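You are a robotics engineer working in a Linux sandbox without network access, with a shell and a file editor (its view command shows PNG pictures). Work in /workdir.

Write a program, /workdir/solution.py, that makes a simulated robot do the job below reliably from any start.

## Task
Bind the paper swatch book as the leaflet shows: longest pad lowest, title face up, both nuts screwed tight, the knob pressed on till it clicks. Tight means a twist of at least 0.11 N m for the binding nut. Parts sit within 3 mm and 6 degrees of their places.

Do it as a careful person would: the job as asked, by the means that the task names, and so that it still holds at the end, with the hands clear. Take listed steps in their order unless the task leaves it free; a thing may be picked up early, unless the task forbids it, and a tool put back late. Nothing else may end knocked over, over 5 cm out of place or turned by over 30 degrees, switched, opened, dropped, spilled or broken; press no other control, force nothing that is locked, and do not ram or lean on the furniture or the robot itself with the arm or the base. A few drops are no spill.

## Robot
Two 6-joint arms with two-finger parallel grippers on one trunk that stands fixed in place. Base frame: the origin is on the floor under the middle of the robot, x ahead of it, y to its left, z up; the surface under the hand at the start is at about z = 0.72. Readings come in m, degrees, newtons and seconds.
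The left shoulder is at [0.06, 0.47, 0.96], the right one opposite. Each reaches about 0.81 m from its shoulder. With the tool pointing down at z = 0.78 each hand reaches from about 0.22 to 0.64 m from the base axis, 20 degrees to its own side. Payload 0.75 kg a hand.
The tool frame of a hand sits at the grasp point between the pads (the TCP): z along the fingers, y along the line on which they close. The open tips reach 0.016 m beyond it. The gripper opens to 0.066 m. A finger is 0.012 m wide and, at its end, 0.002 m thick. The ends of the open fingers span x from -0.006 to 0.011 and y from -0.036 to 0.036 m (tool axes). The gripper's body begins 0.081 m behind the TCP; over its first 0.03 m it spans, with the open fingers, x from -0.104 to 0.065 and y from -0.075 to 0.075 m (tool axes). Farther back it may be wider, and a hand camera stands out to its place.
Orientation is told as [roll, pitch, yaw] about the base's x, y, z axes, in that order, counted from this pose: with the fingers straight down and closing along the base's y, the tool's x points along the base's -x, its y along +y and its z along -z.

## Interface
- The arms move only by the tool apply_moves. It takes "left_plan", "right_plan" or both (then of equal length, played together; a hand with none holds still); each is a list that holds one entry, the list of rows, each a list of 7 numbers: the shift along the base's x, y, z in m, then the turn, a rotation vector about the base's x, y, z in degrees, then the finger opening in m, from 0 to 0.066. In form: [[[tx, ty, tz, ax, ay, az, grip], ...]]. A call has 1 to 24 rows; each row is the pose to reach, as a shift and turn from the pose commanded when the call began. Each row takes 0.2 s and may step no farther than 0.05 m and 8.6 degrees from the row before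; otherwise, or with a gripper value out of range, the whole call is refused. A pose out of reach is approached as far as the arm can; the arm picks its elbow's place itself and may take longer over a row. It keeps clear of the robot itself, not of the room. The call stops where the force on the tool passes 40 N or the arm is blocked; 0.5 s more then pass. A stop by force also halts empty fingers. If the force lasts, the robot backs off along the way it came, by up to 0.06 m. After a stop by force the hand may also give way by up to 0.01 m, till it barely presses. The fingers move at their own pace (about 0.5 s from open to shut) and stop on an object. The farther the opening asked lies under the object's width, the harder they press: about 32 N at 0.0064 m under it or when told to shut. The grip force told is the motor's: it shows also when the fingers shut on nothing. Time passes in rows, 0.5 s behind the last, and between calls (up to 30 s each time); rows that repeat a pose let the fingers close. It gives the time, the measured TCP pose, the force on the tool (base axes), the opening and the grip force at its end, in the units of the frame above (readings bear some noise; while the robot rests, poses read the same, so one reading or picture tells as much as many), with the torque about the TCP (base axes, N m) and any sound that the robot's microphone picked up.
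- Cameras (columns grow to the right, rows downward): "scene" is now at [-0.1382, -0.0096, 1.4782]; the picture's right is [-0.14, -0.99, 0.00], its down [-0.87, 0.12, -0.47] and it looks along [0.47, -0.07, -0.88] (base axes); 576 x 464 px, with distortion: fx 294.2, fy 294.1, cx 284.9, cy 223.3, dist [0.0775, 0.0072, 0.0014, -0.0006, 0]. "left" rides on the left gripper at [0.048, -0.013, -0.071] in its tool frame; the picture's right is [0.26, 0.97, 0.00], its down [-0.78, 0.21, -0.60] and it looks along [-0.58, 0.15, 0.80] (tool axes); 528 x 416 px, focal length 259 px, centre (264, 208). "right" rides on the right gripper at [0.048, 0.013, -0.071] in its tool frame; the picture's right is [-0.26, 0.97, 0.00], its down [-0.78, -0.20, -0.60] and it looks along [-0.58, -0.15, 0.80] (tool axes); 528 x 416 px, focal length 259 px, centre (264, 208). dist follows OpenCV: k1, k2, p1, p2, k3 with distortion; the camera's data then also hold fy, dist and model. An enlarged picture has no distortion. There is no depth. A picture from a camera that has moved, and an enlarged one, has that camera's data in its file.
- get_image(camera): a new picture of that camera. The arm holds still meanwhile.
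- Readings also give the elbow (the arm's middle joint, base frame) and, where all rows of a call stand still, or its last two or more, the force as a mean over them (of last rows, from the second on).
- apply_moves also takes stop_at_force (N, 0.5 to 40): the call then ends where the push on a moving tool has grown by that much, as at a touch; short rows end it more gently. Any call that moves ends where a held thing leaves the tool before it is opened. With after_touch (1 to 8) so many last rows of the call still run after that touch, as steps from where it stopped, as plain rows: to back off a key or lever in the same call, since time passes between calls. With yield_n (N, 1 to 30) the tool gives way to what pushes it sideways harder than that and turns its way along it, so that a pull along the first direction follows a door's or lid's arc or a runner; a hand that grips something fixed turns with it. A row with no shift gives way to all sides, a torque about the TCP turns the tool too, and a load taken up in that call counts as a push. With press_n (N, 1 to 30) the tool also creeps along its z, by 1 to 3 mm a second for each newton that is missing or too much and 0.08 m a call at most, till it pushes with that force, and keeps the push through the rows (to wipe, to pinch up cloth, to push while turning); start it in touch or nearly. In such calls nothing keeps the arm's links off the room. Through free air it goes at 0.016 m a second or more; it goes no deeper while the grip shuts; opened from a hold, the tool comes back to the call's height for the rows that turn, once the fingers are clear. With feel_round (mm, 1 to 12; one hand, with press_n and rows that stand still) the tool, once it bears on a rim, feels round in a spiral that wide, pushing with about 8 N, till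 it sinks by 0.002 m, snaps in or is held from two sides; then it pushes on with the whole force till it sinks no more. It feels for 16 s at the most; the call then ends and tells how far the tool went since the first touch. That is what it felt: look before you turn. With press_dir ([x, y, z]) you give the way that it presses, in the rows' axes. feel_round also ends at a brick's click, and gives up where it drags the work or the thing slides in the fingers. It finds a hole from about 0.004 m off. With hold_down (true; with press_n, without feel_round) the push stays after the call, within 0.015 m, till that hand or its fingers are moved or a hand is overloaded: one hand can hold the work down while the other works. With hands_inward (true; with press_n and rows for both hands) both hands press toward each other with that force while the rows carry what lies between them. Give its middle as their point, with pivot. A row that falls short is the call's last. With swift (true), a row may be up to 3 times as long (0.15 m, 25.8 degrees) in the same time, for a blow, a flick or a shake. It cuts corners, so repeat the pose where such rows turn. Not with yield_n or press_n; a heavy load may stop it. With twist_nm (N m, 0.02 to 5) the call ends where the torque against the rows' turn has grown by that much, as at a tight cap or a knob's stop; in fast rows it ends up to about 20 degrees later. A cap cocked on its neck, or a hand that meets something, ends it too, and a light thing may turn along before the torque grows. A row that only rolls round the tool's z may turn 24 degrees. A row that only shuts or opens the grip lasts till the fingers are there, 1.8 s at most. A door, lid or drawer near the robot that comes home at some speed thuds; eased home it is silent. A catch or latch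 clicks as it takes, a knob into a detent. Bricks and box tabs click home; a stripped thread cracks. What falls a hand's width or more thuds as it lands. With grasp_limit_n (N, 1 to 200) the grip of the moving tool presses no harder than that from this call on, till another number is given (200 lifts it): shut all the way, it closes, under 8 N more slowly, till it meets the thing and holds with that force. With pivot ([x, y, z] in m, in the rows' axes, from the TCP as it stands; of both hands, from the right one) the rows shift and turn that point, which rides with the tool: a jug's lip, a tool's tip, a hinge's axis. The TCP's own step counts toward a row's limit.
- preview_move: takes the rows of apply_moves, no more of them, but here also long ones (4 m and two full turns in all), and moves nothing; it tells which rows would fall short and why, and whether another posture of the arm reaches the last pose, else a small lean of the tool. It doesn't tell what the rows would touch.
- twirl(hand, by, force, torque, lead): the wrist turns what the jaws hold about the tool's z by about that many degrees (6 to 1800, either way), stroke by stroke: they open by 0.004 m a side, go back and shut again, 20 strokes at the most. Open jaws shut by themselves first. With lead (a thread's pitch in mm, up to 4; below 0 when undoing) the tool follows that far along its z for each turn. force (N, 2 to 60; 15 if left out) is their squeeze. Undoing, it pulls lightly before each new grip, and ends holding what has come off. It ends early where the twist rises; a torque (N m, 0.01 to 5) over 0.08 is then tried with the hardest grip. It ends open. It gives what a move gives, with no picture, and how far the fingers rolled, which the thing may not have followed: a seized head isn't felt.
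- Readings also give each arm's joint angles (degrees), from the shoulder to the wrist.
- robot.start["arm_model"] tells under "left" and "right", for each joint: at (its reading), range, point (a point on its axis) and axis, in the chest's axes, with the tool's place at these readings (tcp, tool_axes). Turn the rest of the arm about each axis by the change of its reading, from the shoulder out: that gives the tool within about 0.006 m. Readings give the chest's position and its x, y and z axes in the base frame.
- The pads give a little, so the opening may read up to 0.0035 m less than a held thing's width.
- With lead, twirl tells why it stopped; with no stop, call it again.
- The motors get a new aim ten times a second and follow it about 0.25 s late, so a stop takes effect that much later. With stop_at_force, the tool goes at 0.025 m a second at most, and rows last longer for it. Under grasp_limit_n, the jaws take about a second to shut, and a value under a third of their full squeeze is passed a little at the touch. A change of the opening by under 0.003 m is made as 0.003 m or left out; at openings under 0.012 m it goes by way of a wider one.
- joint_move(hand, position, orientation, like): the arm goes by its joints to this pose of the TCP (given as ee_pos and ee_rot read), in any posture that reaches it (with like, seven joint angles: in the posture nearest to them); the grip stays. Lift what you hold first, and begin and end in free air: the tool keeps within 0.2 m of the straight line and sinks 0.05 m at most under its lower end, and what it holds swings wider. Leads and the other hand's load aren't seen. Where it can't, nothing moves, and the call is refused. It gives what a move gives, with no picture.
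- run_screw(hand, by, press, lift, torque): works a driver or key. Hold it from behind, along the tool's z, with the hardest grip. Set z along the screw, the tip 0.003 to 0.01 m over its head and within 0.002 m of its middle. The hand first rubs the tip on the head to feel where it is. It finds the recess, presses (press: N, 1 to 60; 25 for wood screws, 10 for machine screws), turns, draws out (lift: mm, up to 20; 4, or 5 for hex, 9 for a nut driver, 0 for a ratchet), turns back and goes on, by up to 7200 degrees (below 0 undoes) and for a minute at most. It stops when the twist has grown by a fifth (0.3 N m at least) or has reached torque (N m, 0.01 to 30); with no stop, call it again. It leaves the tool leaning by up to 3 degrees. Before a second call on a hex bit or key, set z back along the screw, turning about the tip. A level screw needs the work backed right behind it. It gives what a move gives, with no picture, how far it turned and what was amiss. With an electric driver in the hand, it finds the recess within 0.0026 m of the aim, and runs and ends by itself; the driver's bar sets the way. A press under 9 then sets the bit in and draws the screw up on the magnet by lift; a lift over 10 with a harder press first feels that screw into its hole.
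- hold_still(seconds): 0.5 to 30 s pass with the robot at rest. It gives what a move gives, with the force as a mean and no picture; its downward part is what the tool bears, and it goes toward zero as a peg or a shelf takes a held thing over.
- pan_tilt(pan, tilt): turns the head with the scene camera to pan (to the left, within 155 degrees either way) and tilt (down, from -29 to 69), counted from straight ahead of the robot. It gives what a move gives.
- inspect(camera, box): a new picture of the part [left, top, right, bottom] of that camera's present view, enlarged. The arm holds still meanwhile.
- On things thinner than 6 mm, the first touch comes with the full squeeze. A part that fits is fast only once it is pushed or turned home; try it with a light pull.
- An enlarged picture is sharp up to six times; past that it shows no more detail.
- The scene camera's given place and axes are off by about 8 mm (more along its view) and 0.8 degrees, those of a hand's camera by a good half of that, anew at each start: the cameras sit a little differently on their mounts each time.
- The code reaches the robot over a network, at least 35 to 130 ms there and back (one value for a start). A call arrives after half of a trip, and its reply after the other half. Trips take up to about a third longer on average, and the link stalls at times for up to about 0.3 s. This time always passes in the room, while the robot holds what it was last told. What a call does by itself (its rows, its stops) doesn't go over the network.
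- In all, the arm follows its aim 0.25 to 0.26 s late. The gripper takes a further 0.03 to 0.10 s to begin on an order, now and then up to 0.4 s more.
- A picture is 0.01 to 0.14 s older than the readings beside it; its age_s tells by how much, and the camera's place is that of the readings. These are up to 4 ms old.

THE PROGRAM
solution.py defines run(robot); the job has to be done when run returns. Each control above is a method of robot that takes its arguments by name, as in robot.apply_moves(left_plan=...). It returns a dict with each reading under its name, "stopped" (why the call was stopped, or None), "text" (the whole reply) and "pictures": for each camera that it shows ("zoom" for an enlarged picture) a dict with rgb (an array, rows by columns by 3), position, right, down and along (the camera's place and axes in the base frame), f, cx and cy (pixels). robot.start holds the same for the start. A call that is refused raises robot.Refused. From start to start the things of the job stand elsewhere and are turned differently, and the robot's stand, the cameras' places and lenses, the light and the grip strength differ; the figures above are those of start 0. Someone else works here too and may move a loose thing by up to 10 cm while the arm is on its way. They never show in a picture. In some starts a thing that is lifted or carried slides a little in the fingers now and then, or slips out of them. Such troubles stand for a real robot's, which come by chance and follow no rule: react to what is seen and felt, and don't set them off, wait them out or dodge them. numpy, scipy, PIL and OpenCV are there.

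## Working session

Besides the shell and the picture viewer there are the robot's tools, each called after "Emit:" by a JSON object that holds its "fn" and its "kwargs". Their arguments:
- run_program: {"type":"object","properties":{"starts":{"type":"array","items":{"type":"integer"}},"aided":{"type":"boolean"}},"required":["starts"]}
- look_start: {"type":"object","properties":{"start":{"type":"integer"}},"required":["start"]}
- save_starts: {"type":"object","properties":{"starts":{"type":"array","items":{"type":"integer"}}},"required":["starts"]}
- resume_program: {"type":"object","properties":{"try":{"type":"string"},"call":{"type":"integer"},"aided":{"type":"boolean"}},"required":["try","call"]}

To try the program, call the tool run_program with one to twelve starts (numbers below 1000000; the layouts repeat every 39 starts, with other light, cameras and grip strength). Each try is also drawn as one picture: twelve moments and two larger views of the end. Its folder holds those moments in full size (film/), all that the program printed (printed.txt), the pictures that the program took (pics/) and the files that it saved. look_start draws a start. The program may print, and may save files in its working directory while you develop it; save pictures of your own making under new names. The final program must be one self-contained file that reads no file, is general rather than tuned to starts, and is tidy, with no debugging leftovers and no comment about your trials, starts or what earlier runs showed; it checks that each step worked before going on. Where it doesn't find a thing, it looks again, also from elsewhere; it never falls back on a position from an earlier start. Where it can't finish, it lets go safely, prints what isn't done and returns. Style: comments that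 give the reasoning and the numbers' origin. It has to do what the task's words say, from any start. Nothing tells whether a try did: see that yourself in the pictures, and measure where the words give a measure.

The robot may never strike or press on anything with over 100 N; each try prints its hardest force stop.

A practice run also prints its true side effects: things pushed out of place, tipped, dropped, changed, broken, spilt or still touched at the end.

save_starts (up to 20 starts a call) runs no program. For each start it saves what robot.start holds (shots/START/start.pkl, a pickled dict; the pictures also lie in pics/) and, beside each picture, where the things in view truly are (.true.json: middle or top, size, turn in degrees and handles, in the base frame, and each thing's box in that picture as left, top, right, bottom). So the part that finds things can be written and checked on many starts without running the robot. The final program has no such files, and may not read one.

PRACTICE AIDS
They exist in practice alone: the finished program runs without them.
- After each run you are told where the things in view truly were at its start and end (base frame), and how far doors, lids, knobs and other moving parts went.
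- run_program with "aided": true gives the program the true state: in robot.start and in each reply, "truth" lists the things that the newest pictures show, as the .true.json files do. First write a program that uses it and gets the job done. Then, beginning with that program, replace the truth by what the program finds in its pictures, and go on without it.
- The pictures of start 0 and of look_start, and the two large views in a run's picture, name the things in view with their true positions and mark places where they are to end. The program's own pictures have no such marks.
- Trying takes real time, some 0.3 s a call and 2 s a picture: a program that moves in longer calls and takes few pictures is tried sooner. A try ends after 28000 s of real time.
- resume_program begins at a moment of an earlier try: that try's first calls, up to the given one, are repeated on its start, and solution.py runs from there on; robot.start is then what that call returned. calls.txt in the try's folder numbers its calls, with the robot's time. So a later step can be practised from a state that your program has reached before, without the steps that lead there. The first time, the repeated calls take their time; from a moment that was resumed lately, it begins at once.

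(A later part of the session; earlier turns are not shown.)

View /workdir/v.png

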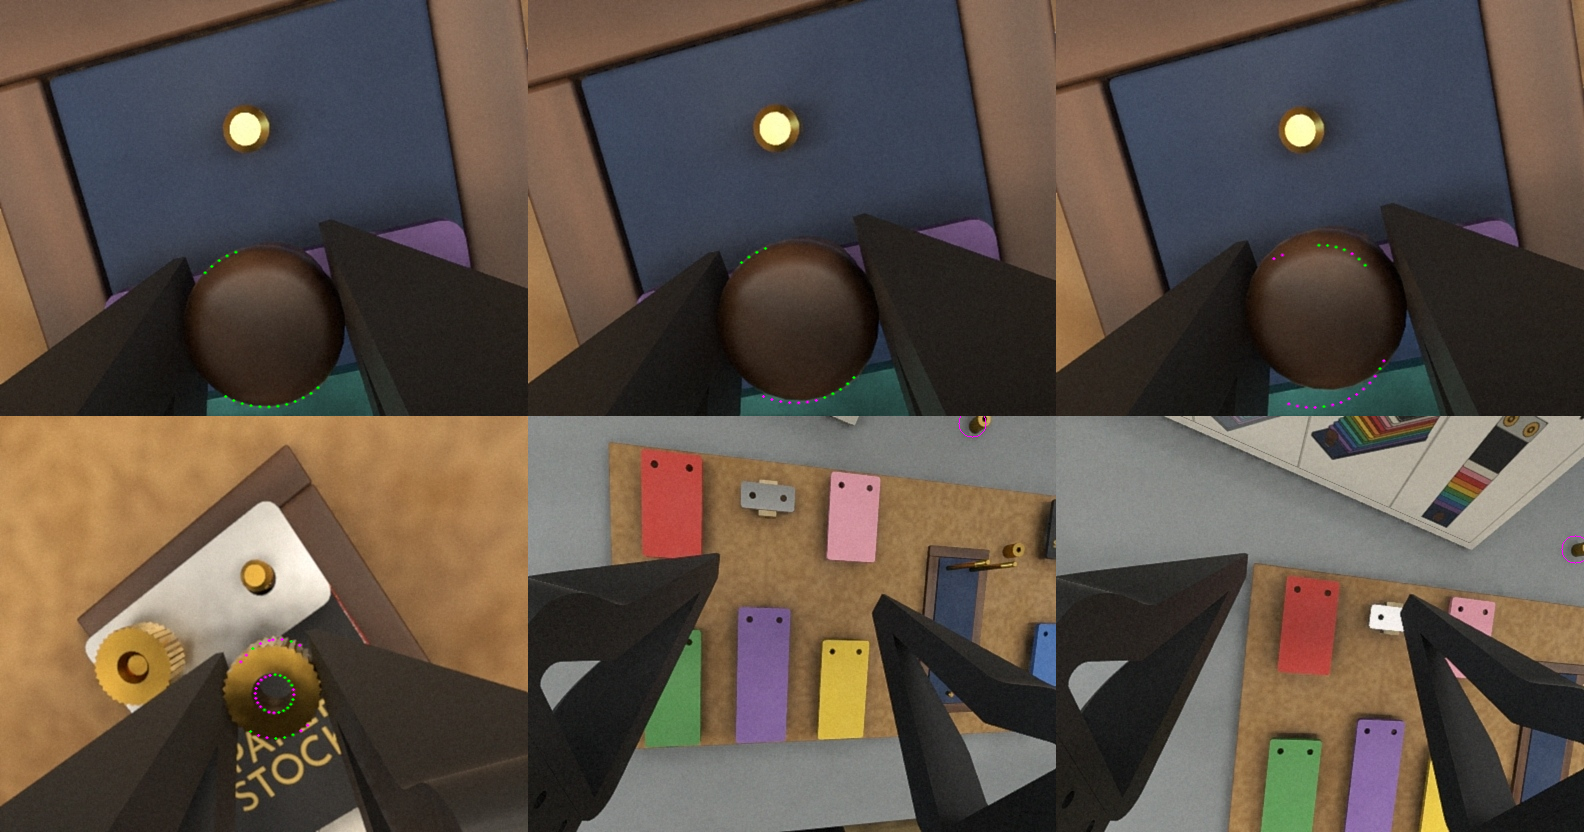

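```bash
cd /workdir; ls; wc -l src/*; cat build.sh; cat src/a_head.py src/b_arm.py
```

```text
__pycache__
build.sh
dev
m1.png
mont.py
pics
runs
shots
solution.py
src
start0
truthtab.py
tt.txt
v.png
v1.png
v2.png
  150 src/a_head.py
  247 src/b_arm.py
  335 src/c_vision.py
   86 src/d_survey.py
  175 src/e_kit.py
  185 src/f_plan.py
  485 src/g_job.py
   87 src/z_dev.py
 1750 total
#!/bin/sh
# ./build.sh [final | dev/file.py]
cd /workdir
if [ "$1" = final ]; then cat src/[a-y]_*.py > solution.py; else cat src/[a-y]_*.py $1 src/z_dev.py > solution.py; fi
python3 -m py_compile solution.py && wc -l solution.py
"""Bind the paper swatch book.

The hand cameras survey the kit, and the same pictures calibrate both arms. The right hand then
threads the pads (longest first), the front cover and the spine strip onto the posts, screws both
nuts tight and presses the knob on. What it cannot reach is first ferried to a free spot.
Lengths are in m and angles in radians unless a name or a comment says otherwise.
"""
import itertools
from collections import namedtuple
from contextlib import suppress

import cv2
import numpy as np
from scipy.ndimage import gaussian_filter1d, map_coordinates, maximum_filter
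from scipy.optimize import least_squares, linear_sum_assignment
from scipy.spatial.transform import Rotation

MM = 0.001
DEG = np.pi / 180
UP = np.array([0.0, 0.0, 1.0])

# The kit's sizes, measured in hand camera pictures. Where the parts lie is always looked up.
WIDTH = 52 * MM                          # of every sheet
HEAD = 12 * MM                           # from the holes to the sheet's near end
HOLE_Y, HOLE_R = 15 * MM, 3.5 * MM
SHEETS = [("%d mm pad" % n, n * MM, 3.9 * MM) for n in range(142, 77, -8)] + [
    ("front cover", 68 * MM, 3 * MM), ("spine strip", 24 * MM, 3 * MM)]   # in the leaflet's order
TITLE = MM * np.array([(-48, -24), (-18, 18)])           # its span along the cover and across it
BACK_LENGTH, BACK_TOP = 172 * MM, 6 * MM
POST_TOP, POST_R = 57.8 * MM, 2.92 * MM
SHOULDER = 12 * MM                       # under a post's tip, where its thread ends
THREAD, PITCH = 6.4 * MM, MM             # a nut's way from where the thread takes it to its seat; M6
TIGHT = 0.11                             # N m, from the task
SLIP = 0.0057                            # N m per N of grip: the nut's diameter times the pads' friction
PIN_TOP, PIN_R, PIN_X = 12.5 * MM, 2.9 * MM, -147.6 * MM
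JIG_X, JIG_HALF, JIG_TOP = -74 * MM, (98.2 * MM, 38.6 * MM), 4.5 * MM
BOARD_X, BOARD_HALF, BOARD_THICK = -54 * MM, (150 * MM, 370 * MM), 9 * MM
RISER_TOP, RISER_HALF = 10 * MM, 18 * MM   # the block that each sheet starts on, 0.6 of its length
WORKSPACE = np.array([(0.16, -0.68), (0.78, 0.58)])      # two corners of all that the arms reach
STAND_X, STAND_Z = 0.175, 0.835          # the front edge of the plate that carries the arms
TABLE_Z = 0.72                           # from the task; the survey refines it
# Round parts as (radius, height) from the foot upward.
POST_TIP = np.array([(POST_R, POST_TOP - 1.6 * MM), (2.03 * MM, POST_TOP)])
PIN = np.array([(PIN_R, BACK_TOP), (PIN_R, PIN_TOP - MM), (2 * MM, PIN_TOP)])
NUT = MM * np.array([(7.65, 0), (7.65, 12.8)])           # halfway up its knurls
KNOB_NECK = MM * np.array([(7.4, 0), (7.4, 9.5)])
KNOB_HEAD = MM * np.array([(7.4, 9.5), (8.5, 11.3), (9, 13.3), (8.8, 15.2), (8, 16.4), (6, 17)])
NUT_BORE = 3.2 * MM

# The gripper, from the task's figures and the fingers' outline in the hand cameras.
TIPS = MM * np.array([2.5, 0, 16])       # the point between the fingertips, in the tool's frame
TIP_HALF = 5.1 * MM                      # half of a fingertip's width
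OPEN = 66 * MM
DOWN = np.diag([-1.0, 1.0, -1.0])        # the tool's axes at roll = pitch = yaw = 0


class Trouble(Exception):
    """A step did not work out; the text tells what was seen or felt."""


class Lost(Trouble):
    """The part in work is not where it was thought to be."""


class Impasse(Exception):
    """The job cannot go on, and trying again would not help."""


# ---------------------------------------------------------------------------------- geometry

def rot_x(a):
    return np.array([[1, 0, 0], [0, np.cos(a), -np.sin(a)], [0, np.sin(a), np.cos(a)]])


def rot_y(a):
    return np.array([[np.cos(a), 0, np.sin(a)], [0, 1, 0], [-np.sin(a), 0, np.cos(a)]])


def rot_z(a):
    return np.array([[np.cos(a), -np.sin(a), 0], [np.sin(a), np.cos(a), 0], [0, 0, 1]])


def rot(vector):
    return cv2.Rodrigues(np.asarray(vector, float))[0]


def rotvec(matrix):
    return Rotation.from_matrix(matrix).as_rotvec()


def unit(v):
    return v / np.maximum(np.linalg.norm(v, axis=-1, keepdims=True), 1e-12)


def first(items):
    return items[0]


def grid(*axes):
    return np.array(list(itertools.product(*axes)), float)


class Pose:
    """A rigid motion. `a @ b` chains two of them, `a(points)` moves points."""

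    def __init__(self, p=(0, 0, 0), R=np.eye(3)):
        self.p, self.R = np.array(p, float), R

    def __matmul__(self, other):
        return Pose(self(other.p), self.R @ other.R)

    def __call__(self, points):
        return np.asarray(points) @ self.R.T + self.p

    def inv(self):
        return Pose(-self.p @ self.R, self.R.T)

    def shifted(self, by):
        return Pose(self.p + by, self.R)

    def raised(self, by):
        return self.shifted(by * UP)

    @property
    def yaw(self):
        return np.arctan2(self.R[1, 0], self.R[0, 0])

    @property
    def tilt(self):
        return np.arccos(np.clip(self.R[2, 2], -1, 1))


def flat(x, y, z, yaw=0.0):
    return Pose((x, y, z), rot_z(yaw))


def hand_pose(tips, heading, lean):
    """The tool with its fingertips at `tips`, its camera on the side of `heading`, pointing that way by `lean`.

    The fingers close level and across the heading. A lean of about 30 degrees lets the camera look
    straight down on what they hold.
    """
    R = rot_z(heading) @ rot_y(-lean) @ rot_x(np.pi)
    return Pose(tips - R @ TIPS, R)


def finger_points(opening, side, depths):
    """Corners of a finger's cross-sections at these depths behind its tip (tool frame)."""
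    return TIPS + [(x * (TIP_HALF + 0.2 * d), side * (opening / 2 + y), -d) for d in depths
                   for x in (-1, 0, 1) for y in (0, max(2 * MM, 0.5 * MM + 0.4 * d))]

# -------------------------------------------------------------------------------------- arms

class Chain:
    """Closed-form kinematics of an arm: waist, shoulder, elbow and a spherical wrist."""
    JOINTS = [0, 1, 3, 4, 5, 6]          # the third of the seven readings is a fixed joint
    FLANGE = rot_y(-np.pi / 2) @ DOWN

    def __init__(self, model, chest):
        points = np.array(model["point"]) + chest
        upper = points[3] - points[1]
        self.shoulder = points[1]
        self.mirror = np.sign(model["axis"][0][2])       # the left arm's roll joints count back
        self.upper = np.linalg.norm(upper)
        self.crook = np.arccos(upper[2] / self.upper) - model["at"][1] * DEG
        self.fore = np.linalg.norm(points[5] - points[3])
        self.hand = np.linalg.norm(model["tcp"] + chest - points[5])
        self.range = np.array(model["range"])[self.JOINTS] * DEG

    def forward(self, q):
        waist = rot_z(self.mirror * q[0])
        fore = waist @ rot_y(q[1] + q[2] - np.pi / 2)
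        R = fore @ rot_x(self.mirror * q[3]) @ rot_y(q[4]) @ rot_x(self.mirror * q[5]) @ self.FLANGE
        elbow = self.shoulder + self.upper * (waist @ rot_y(q[1] + self.crook))[:, 2]
        return Pose(elbow + self.fore * fore[:, 0] + self.hand * R[:, 2], R)

    def wrist(self, tool):
        return tool.p - self.hand * tool.R[:, 2] - self.shoulder

    def inverse(self, tool):
        """The elbow-up joint angles for this pose; of a stretched arm if it is too far."""
        w = self.wrist(tool)
        d = min(np.linalg.norm(w), self.upper + self.fore - 1e-6)
        waist = np.arctan2(w[1], w[0])
        pitch = (np.arccos(unit(w)[2])
                 - np.arccos((self.upper ** 2 + d * d - self.fore ** 2) / (2 * self.upper * d)))
        bend = np.arccos((d * d - self.upper ** 2 - self.fore ** 2) / (2 * self.upper * self.fore))
        M = (rot_z(waist) @ rot_y(pitch + bend - np.pi / 2)).T @ tool.R @ self.FLANGE.T
        return np.array([self.mirror * waist, pitch - self.crook, bend + self.crook,
                         self.mirror * np.arctan2(M[1, 0], -M[2, 0]), np.arccos(np.clip(M[0, 0], -1, 1)),
                         self.mirror * np.arctan2(M[0, 1], M[0, 2])])


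class Arm:
    """One arm, moved in true coordinates.

    Two errors are made up for. The readings are off by an offset in each joint, and the camera
    sits off its told place: `calibration` holds both. And each soft joint rests behind its
    command, by one lag after moving up and by another after moving down: `lag` learns these.
    """
    TYPICAL_LAG = DEG * np.array([[-0.25, -1.7, -0.95, -0.2, -0.2, -0.38], [0.25, -0.4, -0.1, 0.1, 0.05, 0.36]])
    LAG_SPREAD = DEG * np.array([0.35, 0.7, 0.45, 0.25, 0.2, 0.25])
    STIFFNESS = 250                                      # N m per radian, of shoulder and elbow alike

    def __init__(self, robot, name):
        self.robot, self.name = robot, name
        self.chain = Chain(robot.start["arm_model"][name], np.array(robot.start["chest position"]))
        self.side = -self.chain.mirror                   # +1 for the left arm
        self.calibration = np.zeros(9)                   # joint offsets, then the camera's turn
        self.lag = self.TYPICAL_LAG.copy()
        self.opening = OPEN
        self.part = self.held = None                     # what it holds, and that in the tool's frame
        self.heard = ""
        self.take_readings(robot.start)
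        self.command, self.adrift = self.q, True         # adrift: the command is only guessed
        picture = robot.start["pictures"][name]
        u, _, v = np.linalg.svd(np.array([picture[k] for k in ("right", "down", "along")]).T)
        self.seat = self.chain.forward(self.q).inv() @ Pose(picture["position"], u @ v)

    def take_readings(self, reply):
        self.reply = reply
        self.heard += str(reply.get("heard", ""))
        R = Rotation.from_euler("xyz", self.reading("ee_rot"), degrees=True).as_matrix() @ DOWN
        self.q = self.chain.inverse(Pose(self.reading("ee_pos"), R))

    def order(self, control, **arguments):
        """Every move goes through here, and is checked for a stop and for the loss of the load."""
        try:
            self.take_readings(getattr(self.robot, control)(**arguments))
            stop = self.reply["stopped"]
        except self.robot.Refused as refusal:
            stop = "refused: %s" % refusal
        if stop or "out of reach" in self.reply["text"]:     # the motors then hold the arm where it is
            self.command, self.adrift = self.aim(self.q, np.zeros(6)), True
        if self.part and self.reading("grip_width") < self.part.width - 5 * MM:
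            raise Lost("the %s is no longer between the fingers" % self.release().name)
        if stop:
            raise Trouble("the %s arm was %s" % (self.name, stop))

    def release(self):
        """From now on the load counts as lying where it was last held."""
        part, self.part = self.part, None
        part.pose = self.tool @ self.held
        return part

    def reading(self, key):
        return self.reply[self.name + "_" + key]

    @property
    def bears(self):
        """Whether something pushes the hand up. In free air the joints' friction shows as up to 4.5 N."""
        return self.reading("ft_force")[2] > 5

    def tool_at(self, q):
        return self.chain.forward(q + self.calibration[:6])

    @property
    def tool(self):
        return self.tool_at(self.q)

    @property
    def mount(self):
        """The camera in the tool's frame. It is turned about the fingertips, whose place in its view is known."""
        return Pose(TIPS, rot(self.calibration[6:])) @ self.seat.shifted(-TIPS)

    def joints_for(self, tool):
        return self.chain.inverse(tool) - self.calibration[:6]

    def reaches(self, tool):
        """Within the joints' ranges, with room for the lag, and clear of both singular postures and of the trunk."""
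        if np.linalg.norm(self.chain.wrist(tool)) > self.chain.upper + self.chain.fore:
            return False
        q = self.joints_for(tool)
        margin = DEG * np.array([3, 2, 0, 50, 3, 2.5])
        return bool(np.all(q > self.chain.range[:, 0] + margin) and np.all(q < self.chain.range[:, 1] - margin)
                    and self.chain.crook + 20 * DEG < q[2] < 155 * DEG and q[4] > 7 * DEG)

    def aim(self, q, way):
        """The command under which the joints come to rest at q, when they have moved this `way`."""
        return q + self.lag.mean(0) + np.clip(way / (0.06 * DEG), -1, 1) * (self.lag[1] - self.lag[0]) / 2

    def learn(self, way):
        """After a move through free air, the joints' distance from their command is their lag."""
        # The two wrist rolls stand in for each other, the more so the straighter the wrist is.
        rolls = 0.2 * np.sin(self.q[4]) ** 2
        for lag, moved in zip(self.lag, (way < -0.06 * DEG, way > 0.06 * DEG)):
            lag += moved * [0.35, 0.35, 0.2, rolls, 0.15, rolls] * np.clip(self.command - self.q - lag, -0.6 * DEG, 0.6 * DEG)
        self.lag = np.clip(self.lag, self.TYPICAL_LAG - self.LAG_SPREAD, self.TYPICAL_LAG + self.LAG_SPREAD)

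    def go(self, tool):
        """Move by the joints, from free air to free air."""
        way = self.joints_for(tool) - self.q
        self.command = self.aim(self.q + way, way)
        pose = self.chain.forward(self.command)
        self.order("joint_move", hand=self.name, position=pose.p.tolist(), like=np.insert(self.command / DEG, 2, 0).tolist(),
                   orientation=Rotation.from_matrix(pose.R @ DOWN).as_euler("xyz", degrees=True).tolist())
        self.adrift = False
        self.learn(way)

    def play(self, commands, **options):
        """Send joint commands as rows. Rows count from the last command, so that is kept track of."""
        steps = []
        for a, b in zip([self.command] + commands, commands):
            change = self.chain.forward(a).inv() @ self.chain.forward(b)
            n = 1 + int(max(np.linalg.norm(change.p) / (42 * MM), np.linalg.norm(rotvec(change.R)) / (8 * DEG)))
            steps += [a + (b - a) * (i + 1) / n for i in range(n)]
        for begin in range(0, len(steps), 24):
            start, rows = self.chain.forward(self.command), []
            for self.command in steps[begin:begin + 24]:
                pose = self.chain.forward(self.command)
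                rows.append([*(pose.p - start.p), *(rotvec(pose.R @ start.R.T) / DEG), self.opening])
            self.order("apply_moves", **{self.name + "_plan": [np.array(rows).tolist()]}, **options)

    def follow(self, tools):
        path = [self.q] + [self.joints_for(tool) for tool in tools]
        self.play([self.aim(b, (b - a) * len(tools)) for a, b in zip(path, path[1:])])

    def straight(self, goal, free=False):
        """Shift the tool along a straight line; gives how far above the goal it stays."""
        way, turns = goal.p - self.tool.p, self.joints_for(goal) - self.q
        n = 2 + int(np.linalg.norm(way) / (7 * MM))
        self.follow([goal.shifted(-way * i / n) for i in reversed(range(n))])
        if free and not self.bears and not self.adrift:
            self.learn(turns)
        return self.miss(goal)[2]

    def miss(self, goal):
        return self.tool(TIPS) - goal(TIPS)

    def settle(self, tool, within):
        """Come down on a pose in free air till it is hit closely: each approach scatters by about 0.6 mm."""
        for attempt in range(8):
            if self.miss(tool)[2] < 5 * MM:
                self.straight(tool.raised(7 * MM), True)
            if self.straight(tool, True) > 3 * MM and self.bears and attempt:
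                raise Trouble("something keeps the %s hand from coming down" % self.name)
            if np.linalg.norm(self.miss(tool) * (1, 1, 0.4)) < within * (1 + 0.1 * attempt):
                return
        self.adrift = True                               # that would explain a miss that stays

    def touch_down(self, tool):
        """Come down on this pose and on, 2 mm at a time, till the hand no longer follows."""
        before = np.inf
        for deeper in MM * np.arange(2, 13, 2):
            self.straight(tool.raised(-deeper))
            height = self.miss(tool)[2]
            if before - height < 0.6 * MM and height + deeper > 2 * MM:
                break
            before = height

    def levers(self):
        """How far the fingertips sink for each radian of each joint."""
        return np.array([(self.tool(TIPS) - self.tool_at(self.q + nudge)(TIPS))[2] for nudge in 1e-5 * np.eye(6)]) / 1e-5

    def nod(self, depth):
        """The turn of the shoulder joint alone that lowers the fingertips by this much."""
        return np.eye(6)[1] * depth / self.levers()[1]

    def dip(self, depth):
        """Sink by the shoulder alone. That keeps the aim: in short moves the other joints stick, then jump."""
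        way = self.nod(depth)
        self.play([self.aim(self.q + way * share, way) for share in (0.5, 1)])

    def creep(self, tool):
        """Sink to this pose's height in steps that are too small to overshoot it, and leave no push behind."""
        for _ in range(12):
            if self.miss(tool)[2] < 0.3 * MM:
                break
            self.play([self.command + self.nod(min(0.7 * self.miss(tool)[2], 1.5 * MM))])
        self.play([self.aim(self.q, np.zeros(6))])

    def push(self, forces, until=lambda: False):
        """Press straight down with each of these forces (N) in turn, unless the aim is reached sooner.

        A lower command alone would also push outward, so each joint is wound up by its own lever.
        """
        q, levers = self.q, self.levers()
        for force in forces:
            if not until():
                self.play([self.aim(q, levers * (0, 1, 1, 0, 0, 0)) + force * levers / self.STIFFNESS] * 2)

    def fingers(self, opening, limit=200):
        """Open or shut the fingers; gives the opening that they reach."""
        self.opening = opening
        self.play([self.command] * 2, grasp_limit_n=limit)
        return self.reading("grip_width")

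    def look(self, at=None, zoom=1.0):
        """A picture, enlarged round the point `at` if asked."""
        if zoom == 1:
            return View(self, self.robot.get_image(camera=self.name)["pictures"][self.name])
        whole = View(self, self.robot.start["pictures"][self.name])
        half = whole.size / zoom / 2
        middle = np.clip(whole.project(at), half, whole.size - half)
        box = np.r_[middle - half, middle + half].astype(int).tolist()
        return View(self, self.robot.inspect(camera=self.name, box=box)["pictures"]["zoom"])
```

```bash
cd /workdir; cat src/c_vision.py
```

```text
# ------------------------------------------------------------------------ outlines of the parts
# An outline is a function of the camera's place in the part's frame. It gives points on the edges
# that show from there, and the edges' directions. A sheet's frame and the book's have their origin
# between the holes, at the underside, with x toward the near end; a round part's is at its foot.

def join(*edges):
    return np.vstack([e[0] for e in edges]), np.vstack([e[1] for e in edges])


def line(a, b, step=3 * MM):
    a, b = np.array(a), np.array(b)
    n = max(2, int(np.linalg.norm(b - a) / step))
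    return a + np.linspace(0, 1, n)[:, None] * (b - a), np.tile(unit(b - a), (n, 1))


def circle(x, y, z, r, n=16):
    a = np.arange(n) * 2 * np.pi / n
    return np.c_[x + r * np.cos(a), y + r * np.sin(a), np.full(n, z)], np.c_[-np.sin(a), np.cos(a), 0 * a]


def slab(eye, x0, x1, half, top, bottom):
    """The sides of a slab, without its rounded corners: the lower edge where the side shows."""
    c = 4 * MM
    sides = [line((x0 + c, y, z), (x1 - c, y, z)) for y in (-half, half)
             for z in [bottom if eye[1] / y > 1 else top]]
    ends = [line((x, c - half, z), (x, half - c, z)) for x, shows in ((x0, eye[0] < x0), (x1, eye[0] > x1))
            for z in [bottom if shows else top]]
    return sides + ends


def silhouette(eye, profile, x=0.0, y=0.0, step=1.5 * MM):
    """The outline of a convex round body: the hull of its circles as seen from the eye."""
    points = np.vstack([circle(x, y, z, r, 48)[0] for r, z in profile])
    seen = np.float32((points - eye)[:, :2] / (points - eye)[:, 2:] * (profile[-1][1] - eye[2]))
    order = cv2.convexHull(seen, returnPoints=False)[:, 0]
    order = np.r_[order, order[0]]
    length = np.r_[0, np.cumsum(np.linalg.norm(np.diff(seen[order], axis=0), axis=1))]
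    at = np.arange(0, length[-1], step)
    here, ahead, behind = (np.transpose([np.interp(at + d, length, c, period=length[-1]) for c in points[order].T])
                           for d in (0, step / 3, -step / 3))
    return here, unit(ahead - behind)


def beside(eye, edges, centre, radius, side=1):
    """Those edges that, seen from the eye, lie outside a level circle; inside it with `side` -1."""
    points, ways = edges
    crossing = points + (eye - points) * ((centre[2] - points[:, 2]) / (eye[2] - points[:, 2]))[:, None]
    keep = side * (np.linalg.norm(crossing - centre, axis=1) - radius) > 0
    return points[keep], ways[keep]


def sheet_outline(length, thick):
    def outline(eye):
        # A hole's wall has the sheet's colour, so the clear edge is that of what shows through both rims.
        rims = [beside(eye, circle(0, y, z, HOLE_R, 20), (0, y, thick - z), HOLE_R, -1)
                for y in (-HOLE_Y, HOLE_Y) for z in (0, thick)]
        return join(*slab(eye, HEAD - length, HEAD, WIDTH / 2, thick, 0), *rims)
    return outline


def top_outline(length, thick):
    """A sheet's upper edges alone: on the stack, its lower ones merge with the next sheet's."""
    return lambda eye: join(*slab(eye, HEAD - length, HEAD, WIDTH / 2, thick, thick))


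def back_outline(eye):
    return join(*slab(eye, HEAD - BACK_LENGTH, HEAD, WIDTH / 2, BACK_TOP, BACK_TOP),
                *slab(eye, JIG_X - JIG_HALF[0], JIG_X + JIG_HALF[0], JIG_HALF[1], JIG_TOP, 0))


def stud_outline(eye, x, y, profile):
    """A post or the pin: its silhouette without the foot, and the rim of its flat tip."""
    points, ways = silhouette(eye, profile, x, y, 0.7 * MM)
    keep = points[:, 2] > profile[0, 1] + 0.1 * MM
    return join((points[keep], ways[keep]), circle(x, y, profile[-1, 1], profile[-1, 0], 20))


def posts_outline(bare, sides=(-1, 1)):
    """The posts, of which the length `bare` shows; lower down than 20 mm they tell nothing more."""
    profile = np.vstack([(POST_R, POST_TOP - min(bare, 20 * MM)), POST_TIP])
    return lambda eye: join(*(stud_outline(eye, 0, side * HOLE_Y, profile) for side in sides))


def pin_outline(eye):
    return stud_outline(eye, PIN_X, 0, PIN)


def nut_outline(eye):
    return join(silhouette(eye, NUT), circle(0, 0, NUT[-1, 1], NUT_BORE, 24))


def knob_outline(eye):
    return join(*(beside(eye, silhouette(eye, own, step=MM), height * UP, radius + 0.5 * MM)
                  for own, (radius, height) in ((KNOB_HEAD, KNOB_NECK[0]), (KNOB_NECK, KNOB_HEAD[2]))))


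# ------------------------------------------------------------------------------------ pictures

def edge_field(tones):
    """Each pixel's edge direction as a doubled angle, the same for a step up and down; weak edges count less."""
    tones = cv2.GaussianBlur(tones, (0, 0), 0.5)
    slope = (cv2.Sobel(tones, cv2.CV_32F, 0, 1) + 1j * cv2.Sobel(tones, cv2.CV_32F, 1, 0)) / 8
    return np.sum(slope ** 2, 2) / (np.sum(np.abs(slope) ** 2, 2) + 0.25 ** 2)


class View:
    """A hand camera's picture. Its pose follows the arm's calibration, also a later one."""

    def __init__(self, arm, picture):
        self.arm, self.q, self.rgb = arm, arm.q, picture["rgb"]
        self.f, self.centre = picture["f"], np.array([picture["cx"], picture["cy"]])
        self.size = np.array(self.rgb.shape[1::-1])
        self.zoom = self.f / arm.robot.start["pictures"][arm.name]["f"]
        self.opening = arm.reading("grip_width")
        # The square root evens out the grain, and the edges' strength in light and shade.
        self.tones = cv2.GaussianBlur(np.sqrt(self.rgb.astype(np.float32) + 4), (0, 0), 0.7)
        self.hidden = np.zeros(self.rgb.shape[:2], np.uint8)
        for side in (-1, 1):
            corners = finger_points(self.opening, side, (0, 66 * MM))
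            self.hide(arm.tool(np.vstack([corners, corners[6:] + (-25 * MM, side * 6 * MM, 0)])))   # its base bulges

    @property
    def camera(self):
        return self.arm.tool_at(self.q) @ self.arm.mount

    def camera_slopes(self):
        """How the camera shifts and turns with each number of the calibration."""
        camera, calibration, slopes = self.camera, self.arm.calibration, []
        for nudge in 1e-5 * np.eye(len(calibration)):
            self.arm.calibration = calibration + nudge
            slopes.append(np.r_[self.camera.p - camera.p, rotvec(self.camera.R @ camera.R.T)] / 1e-5)
        self.arm.calibration = calibration
        return np.transpose(slopes)

    def pixels(self, in_camera):
        return self.centre + self.f * in_camera[..., :2] / np.maximum(in_camera[..., 2:], 5 * MM)

    def project(self, points):
        return self.pixels(self.camera.inv()(points))

    def hide(self, corners):
        """Leave out what lies behind the body with these corners, and 1 mm round it."""
        hull = cv2.convexHull(np.int32(self.project(corners)))
        cv2.fillConvexPoly(self.hidden, hull, 1)
        cv2.polylines(self.hidden, [hull], True, 1, 1 + int(5 * self.zoom))

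    def clear(self, pixels):
        """Which pixels lie well within the picture and are not hidden."""
        inside = np.all((pixels > 5) & (pixels < self.size - 5), axis=-1)
        return inside & (self.sample(self.hidden, pixels, cv2.INTER_NEAREST) == 0)

    @staticmethod
    def sample(image, pixels, how=cv2.INTER_LINEAR):
        at = np.float32(np.clip(pixels, -9999, 9999) - 0.5).reshape(len(pixels), -1, 2)
        return cv2.remap(image, at, None, how).reshape(pixels.shape[:-1] + image.shape[2:])

    def colour(self, points):
        return np.median(self.sample(self.rgb, self.project(points)), axis=0) + 1.0

    def edges(self, pose, outline, reach):
        """Look across the outline, up to `reach` to either side, for the edges in the picture.

        Gives the outline's points in view, the pixels found, their normals and which are real.
        """
        to_camera = self.camera.inv() @ pose
        points, ways = outline(to_camera.inv().p)
        pixels = self.pixels(to_camera(points))
        keep = self.clear(pixels)
        points, pixels = points[keep], pixels[keep]
        if not keep.any():
            return points, pixels, pixels, np.zeros(0, bool)
        along = unit(self.pixels(to_camera(points + 0.1 * MM * ways[keep])) - pixels)
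        normal = along[:, ::-1] * (1, -1)
        reach = max(1.5, reach * self.f / np.median(to_camera(points)[:, 2]))
        steps = np.arange(-reach - 2, reach + 2, 0.5)
        across = pixels[:, None] + steps[:, None] * normal[:, None]
        profile = sum(self.sample(self.tones, across + k * along[:, None]) for k in (-1, 0, 1)) / 3
        slope = 2 * np.linalg.norm(gaussian_filter1d(profile, 1.2 * self.zoom ** 0.4, axis=1, order=1), axis=2)
        peaks = slope[:, 1:-1] * (slope[:, 1:-1] >= np.maximum(slope[:, :-2], slope[:, 2:]))
        best = np.argmax(np.sqrt(peaks) * np.exp(-0.7 * (steps[1:-1] / reach) ** 2), axis=1)
        rows = np.arange(len(points))
        low, top, high = (slope[rows, best + k] for k in range(3))
        offset = steps[best + 1] + 0.25 * (low - high) / np.minimum(low - 2 * top + high, -1e-6)
        real = peaks[rows, best] > 0.16 / self.zoom ** 0.3           # grain and cork stay under this
        return points, pixels + np.clip(offset, -reach - 2, reach + 2)[:, None] * normal, normal, real


def misses(view, pose, points, pixels, normal):
    """How far the found edges lie from the outline, in pixels of the plain picture."""
    return np.sum((view.project(pose(points)) - pixels) * normal, axis=1) / view.zoom ** 0.6


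def support(views, pose, outline):
    """The share of the outline in view that lies on edges, and the share that is in view."""
    on_edge = in_view = 0
    for view in views:
        points, pixels, normal, real = view.edges(pose, outline, 0.5 * MM)
        on_edge += np.sum(real & (np.abs(misses(view, pose, points, pixels, normal)) < 0.9))
        in_view += len(points)
    return on_edge / max(in_view, 1), in_view / len(outline(pose.inv()(views[0].camera.p))[0]) / len(views)


def edge_terms(view, pose, points, pixels, normal, real, search):
    """For a least squares step: the misses, their weights and their slopes by a shift of the points."""
    camera = view.camera
    local = camera.inv()(pose(points))
    scale = view.f / local[:, 2] / view.zoom ** 0.6
    slope = scale[:, None] * np.c_[normal, -np.sum(normal * local[:, :2], 1) / local[:, 2]] @ camera.R.T
    miss = misses(view, pose, points, pixels, normal)
    # Edges are good to about half a pixel; the far-off ones belong to something else.
    return miss, real / 0.5 ** 2 / (1 + (miss / np.maximum(0.5, scale * search / 3)) ** 2), slope


def fit(views, pose, outline, doubt, reach=3 * MM):
    """Move the outline onto the edges in the views, searching less widely in each round.

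    `doubt` tells how far the pose may be off: a shift along its own axes, then a turn about them.
    """
    start, change, doubt = pose, np.zeros(6), np.maximum(doubt, 1e-7)
    for search in np.geomspace(reach, 0.4 * MM, 5):
        found = [(view, view.edges(pose, outline, search)) for view in views]
        for _ in range(3):
            H, b = np.diag(1 / doubt ** 2), -change / doubt ** 2
            for view, edges in found:
                if len(edges[0]):
                    miss, weight, slope = edge_terms(view, pose, *edges, search)
                    J = np.c_[slope @ start.R, np.cross(edges[0], slope @ pose.R)]
                    H, b = H + J.T * weight @ J, b - J.T * weight @ miss
            change = change + np.linalg.solve(H, b)
            pose = start @ Pose(change[:3], rot(change[3:]))
    return pose


def best_fit(views, starts, outline, doubt, reach=3 * MM):
    """The support and the pose of the first clearly good fit from these starts, or else of the best."""
    found = []
    for start in starts:
        pose = fit(views, start, outline, doubt, reach)
        found.append((support(views, pose, outline)[0], pose))
        if found[-1][0] > 0.75:
            break
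    return max(found, key=first)


def scan(view, poses, outline, shifts):
    """Of these poses, each shifted along its own axes by each of `shifts`, the one that lies best on edges."""
    field, found = edge_field(view.tones), []
    field = np.dstack([field.real, field.imag])
    for pose in poses:
        to_camera = view.camera.inv() @ pose
        points, ways = outline(to_camera.inv().p)
        pixels = view.pixels(to_camera(points + shifts[:, None]))
        along = unit(view.pixels(to_camera(points + 0.1 * MM * ways)) - view.pixels(to_camera(points))) @ (1, 1j)
        agreement = (view.sample(field, pixels) @ (1, 1j) * along ** 2).real
        # A hidden point tells nothing either way. Of near equals, the smaller shift is the likelier.
        score = np.where(view.clear(pixels), agreement, 0.4).mean(1) - 0.05 * np.sum(shifts ** 2, 1) / np.max(shifts) ** 2
        found.append((score.max(), pose @ Pose(shifts[score.argmax()])))
    return max(found, key=first)[1]


def square(reach, step, heights=(0,)):
    across = np.arange(-reach, reach + step / 2, step)
    return grid(across, across, heights)


def doubt_of(across, height, yaw=0.0, tilt=0.0):
    return np.array([across, across, height, tilt, tilt, yaw])


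class Plan:
    """The views redrawn from straight above in 1 mm pixels, for things at height z or on some `levels` from there up.

    `field` is the mean of their edge fields, in which the edges at other heights blur out.
    """
    CELL = MM * np.array([1, 1, 3])

    def __init__(self, views, z, area=WORKSPACE, levels=1):
        self.corner, self.shape = np.r_[area[0], z], np.r_[np.int32((area[1] - area[0]) / MM), levels]
        self.field = np.zeros(self.shape, np.complex64)
        for level in range(levels):
            places = np.float32(self.place(np.dstack([*np.mgrid[:self.shape[0], :self.shape[1]], np.full(self.shape[:2], level)])))
            total = 0.02 if levels == 1 else 0.5         # to tell a height, several views have to agree
            for view in views:
                pixels, steep = view.project(places), np.float32(unit(view.camera.p - places)[..., 2])
                weight = cv2.erode(np.uint8(view.clear(pixels) & (steep > 0.55)), np.ones((9, 9))) * steep ** 4
                self.field[..., level] += weight * edge_field(view.sample(view.tones, pixels))
                total = total + weight
            self.field[..., level] /= total

    def place(self, cells):
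        return self.corner + cells * self.CELL

    def at(self, values, cells):
        return values[tuple(np.moveaxis(np.clip(np.int32(np.round(cells)), 0, self.shape - 1), -1, 0))]

    def agreement(self, origin, turns, points, ways):
        """How well the edges agree with this piece of an outline (1 at best), for each of these turns of it."""
        points, ways = (np.einsum("tij,nj->tni", turns, each) for each in (points, ways))
        along = unit(ways[..., :2]) @ (1, -1j)
        return -np.mean(self.at(self.field, (origin + points - self.corner) / self.CELL) * along ** 2, axis=1).real

    def match(self, points, ways):
        """The agreement with this level outline for each place."""
        size = int(np.abs(points[:, :2]).max() / MM) + 2
        kernel = np.zeros((2 * size + 1,) * 2, np.complex64)
        np.add.at(kernel, tuple(np.int32(np.round(points[:, :2] / MM)).T + size), -(ways @ (1, 1j, 0)) ** 2 / len(points))
        return np.dstack([sum(cv2.filter2D(part(level).copy(), -1, part(kernel).copy()) for part in (np.real, np.imag))
                          for level in np.moveaxis(self.field, 2, 0)])

    def peaks(self, score, least):
        """Where the score has its peaks, best first."""
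        cells = np.argwhere((score == maximum_filter(score, 9)) & (score > least))
        cells = cells[np.argsort(-self.at(score, cells))]
        ahead, behind = (self.at(score, cells[:, None] + way * np.eye(3)) for way in (1, -1))
        return self.place(cells + (ahead - behind) / 2 / np.maximum(2 * self.at(score, cells)[:, None] - ahead - behind, 1e-6))

    def rings(self, radius, least):
        return self.peaks(self.match(*circle(0, 0, 0, radius, 64)), least)

    def hole_pairs(self, least):
        holes = self.rings(0.87 * HOLE_R, least)[:80]                # seen aslant, they look smaller
        return [(a, b) for a, b in itertools.combinations(holes, 2)
                if abs(np.linalg.norm(a - b) - 2 * HOLE_Y) < 3.5 * MM and abs(a[2] - b[2]) < 1.4 * HOLE_Y]

    def sheet_at(self, pair, length):
        """The score and the pose of a sheet's top face, if it has this length and this pair of holes."""
        y, origin = unit(pair[0] - pair[1]), np.mean(pair, axis=0)
        x = unit(np.cross(y, UP))
        pitches = np.arange(-72, 73, 1.5) if self.shape[2] > 1 else [0]
        turns = np.c_[x, y, np.cross(x, y)] @ Rotation.from_euler("YZ", grid(pitches, np.r_[-4:5, 176:185]), degrees=True).as_matrix()
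        left, right, end, head = slab(np.zeros(3), HEAD - length, HEAD, WIDTH / 2, 0, 0)
        # All sheets agree on the sides as far as they go; the far end tells the length.
        scores = (self.agreement(origin, turns, *join(left, right, head)) + self.agreement(origin, turns, *end)) / 2
        return scores.max(), Pose(origin, turns[scores.argmax()])
```

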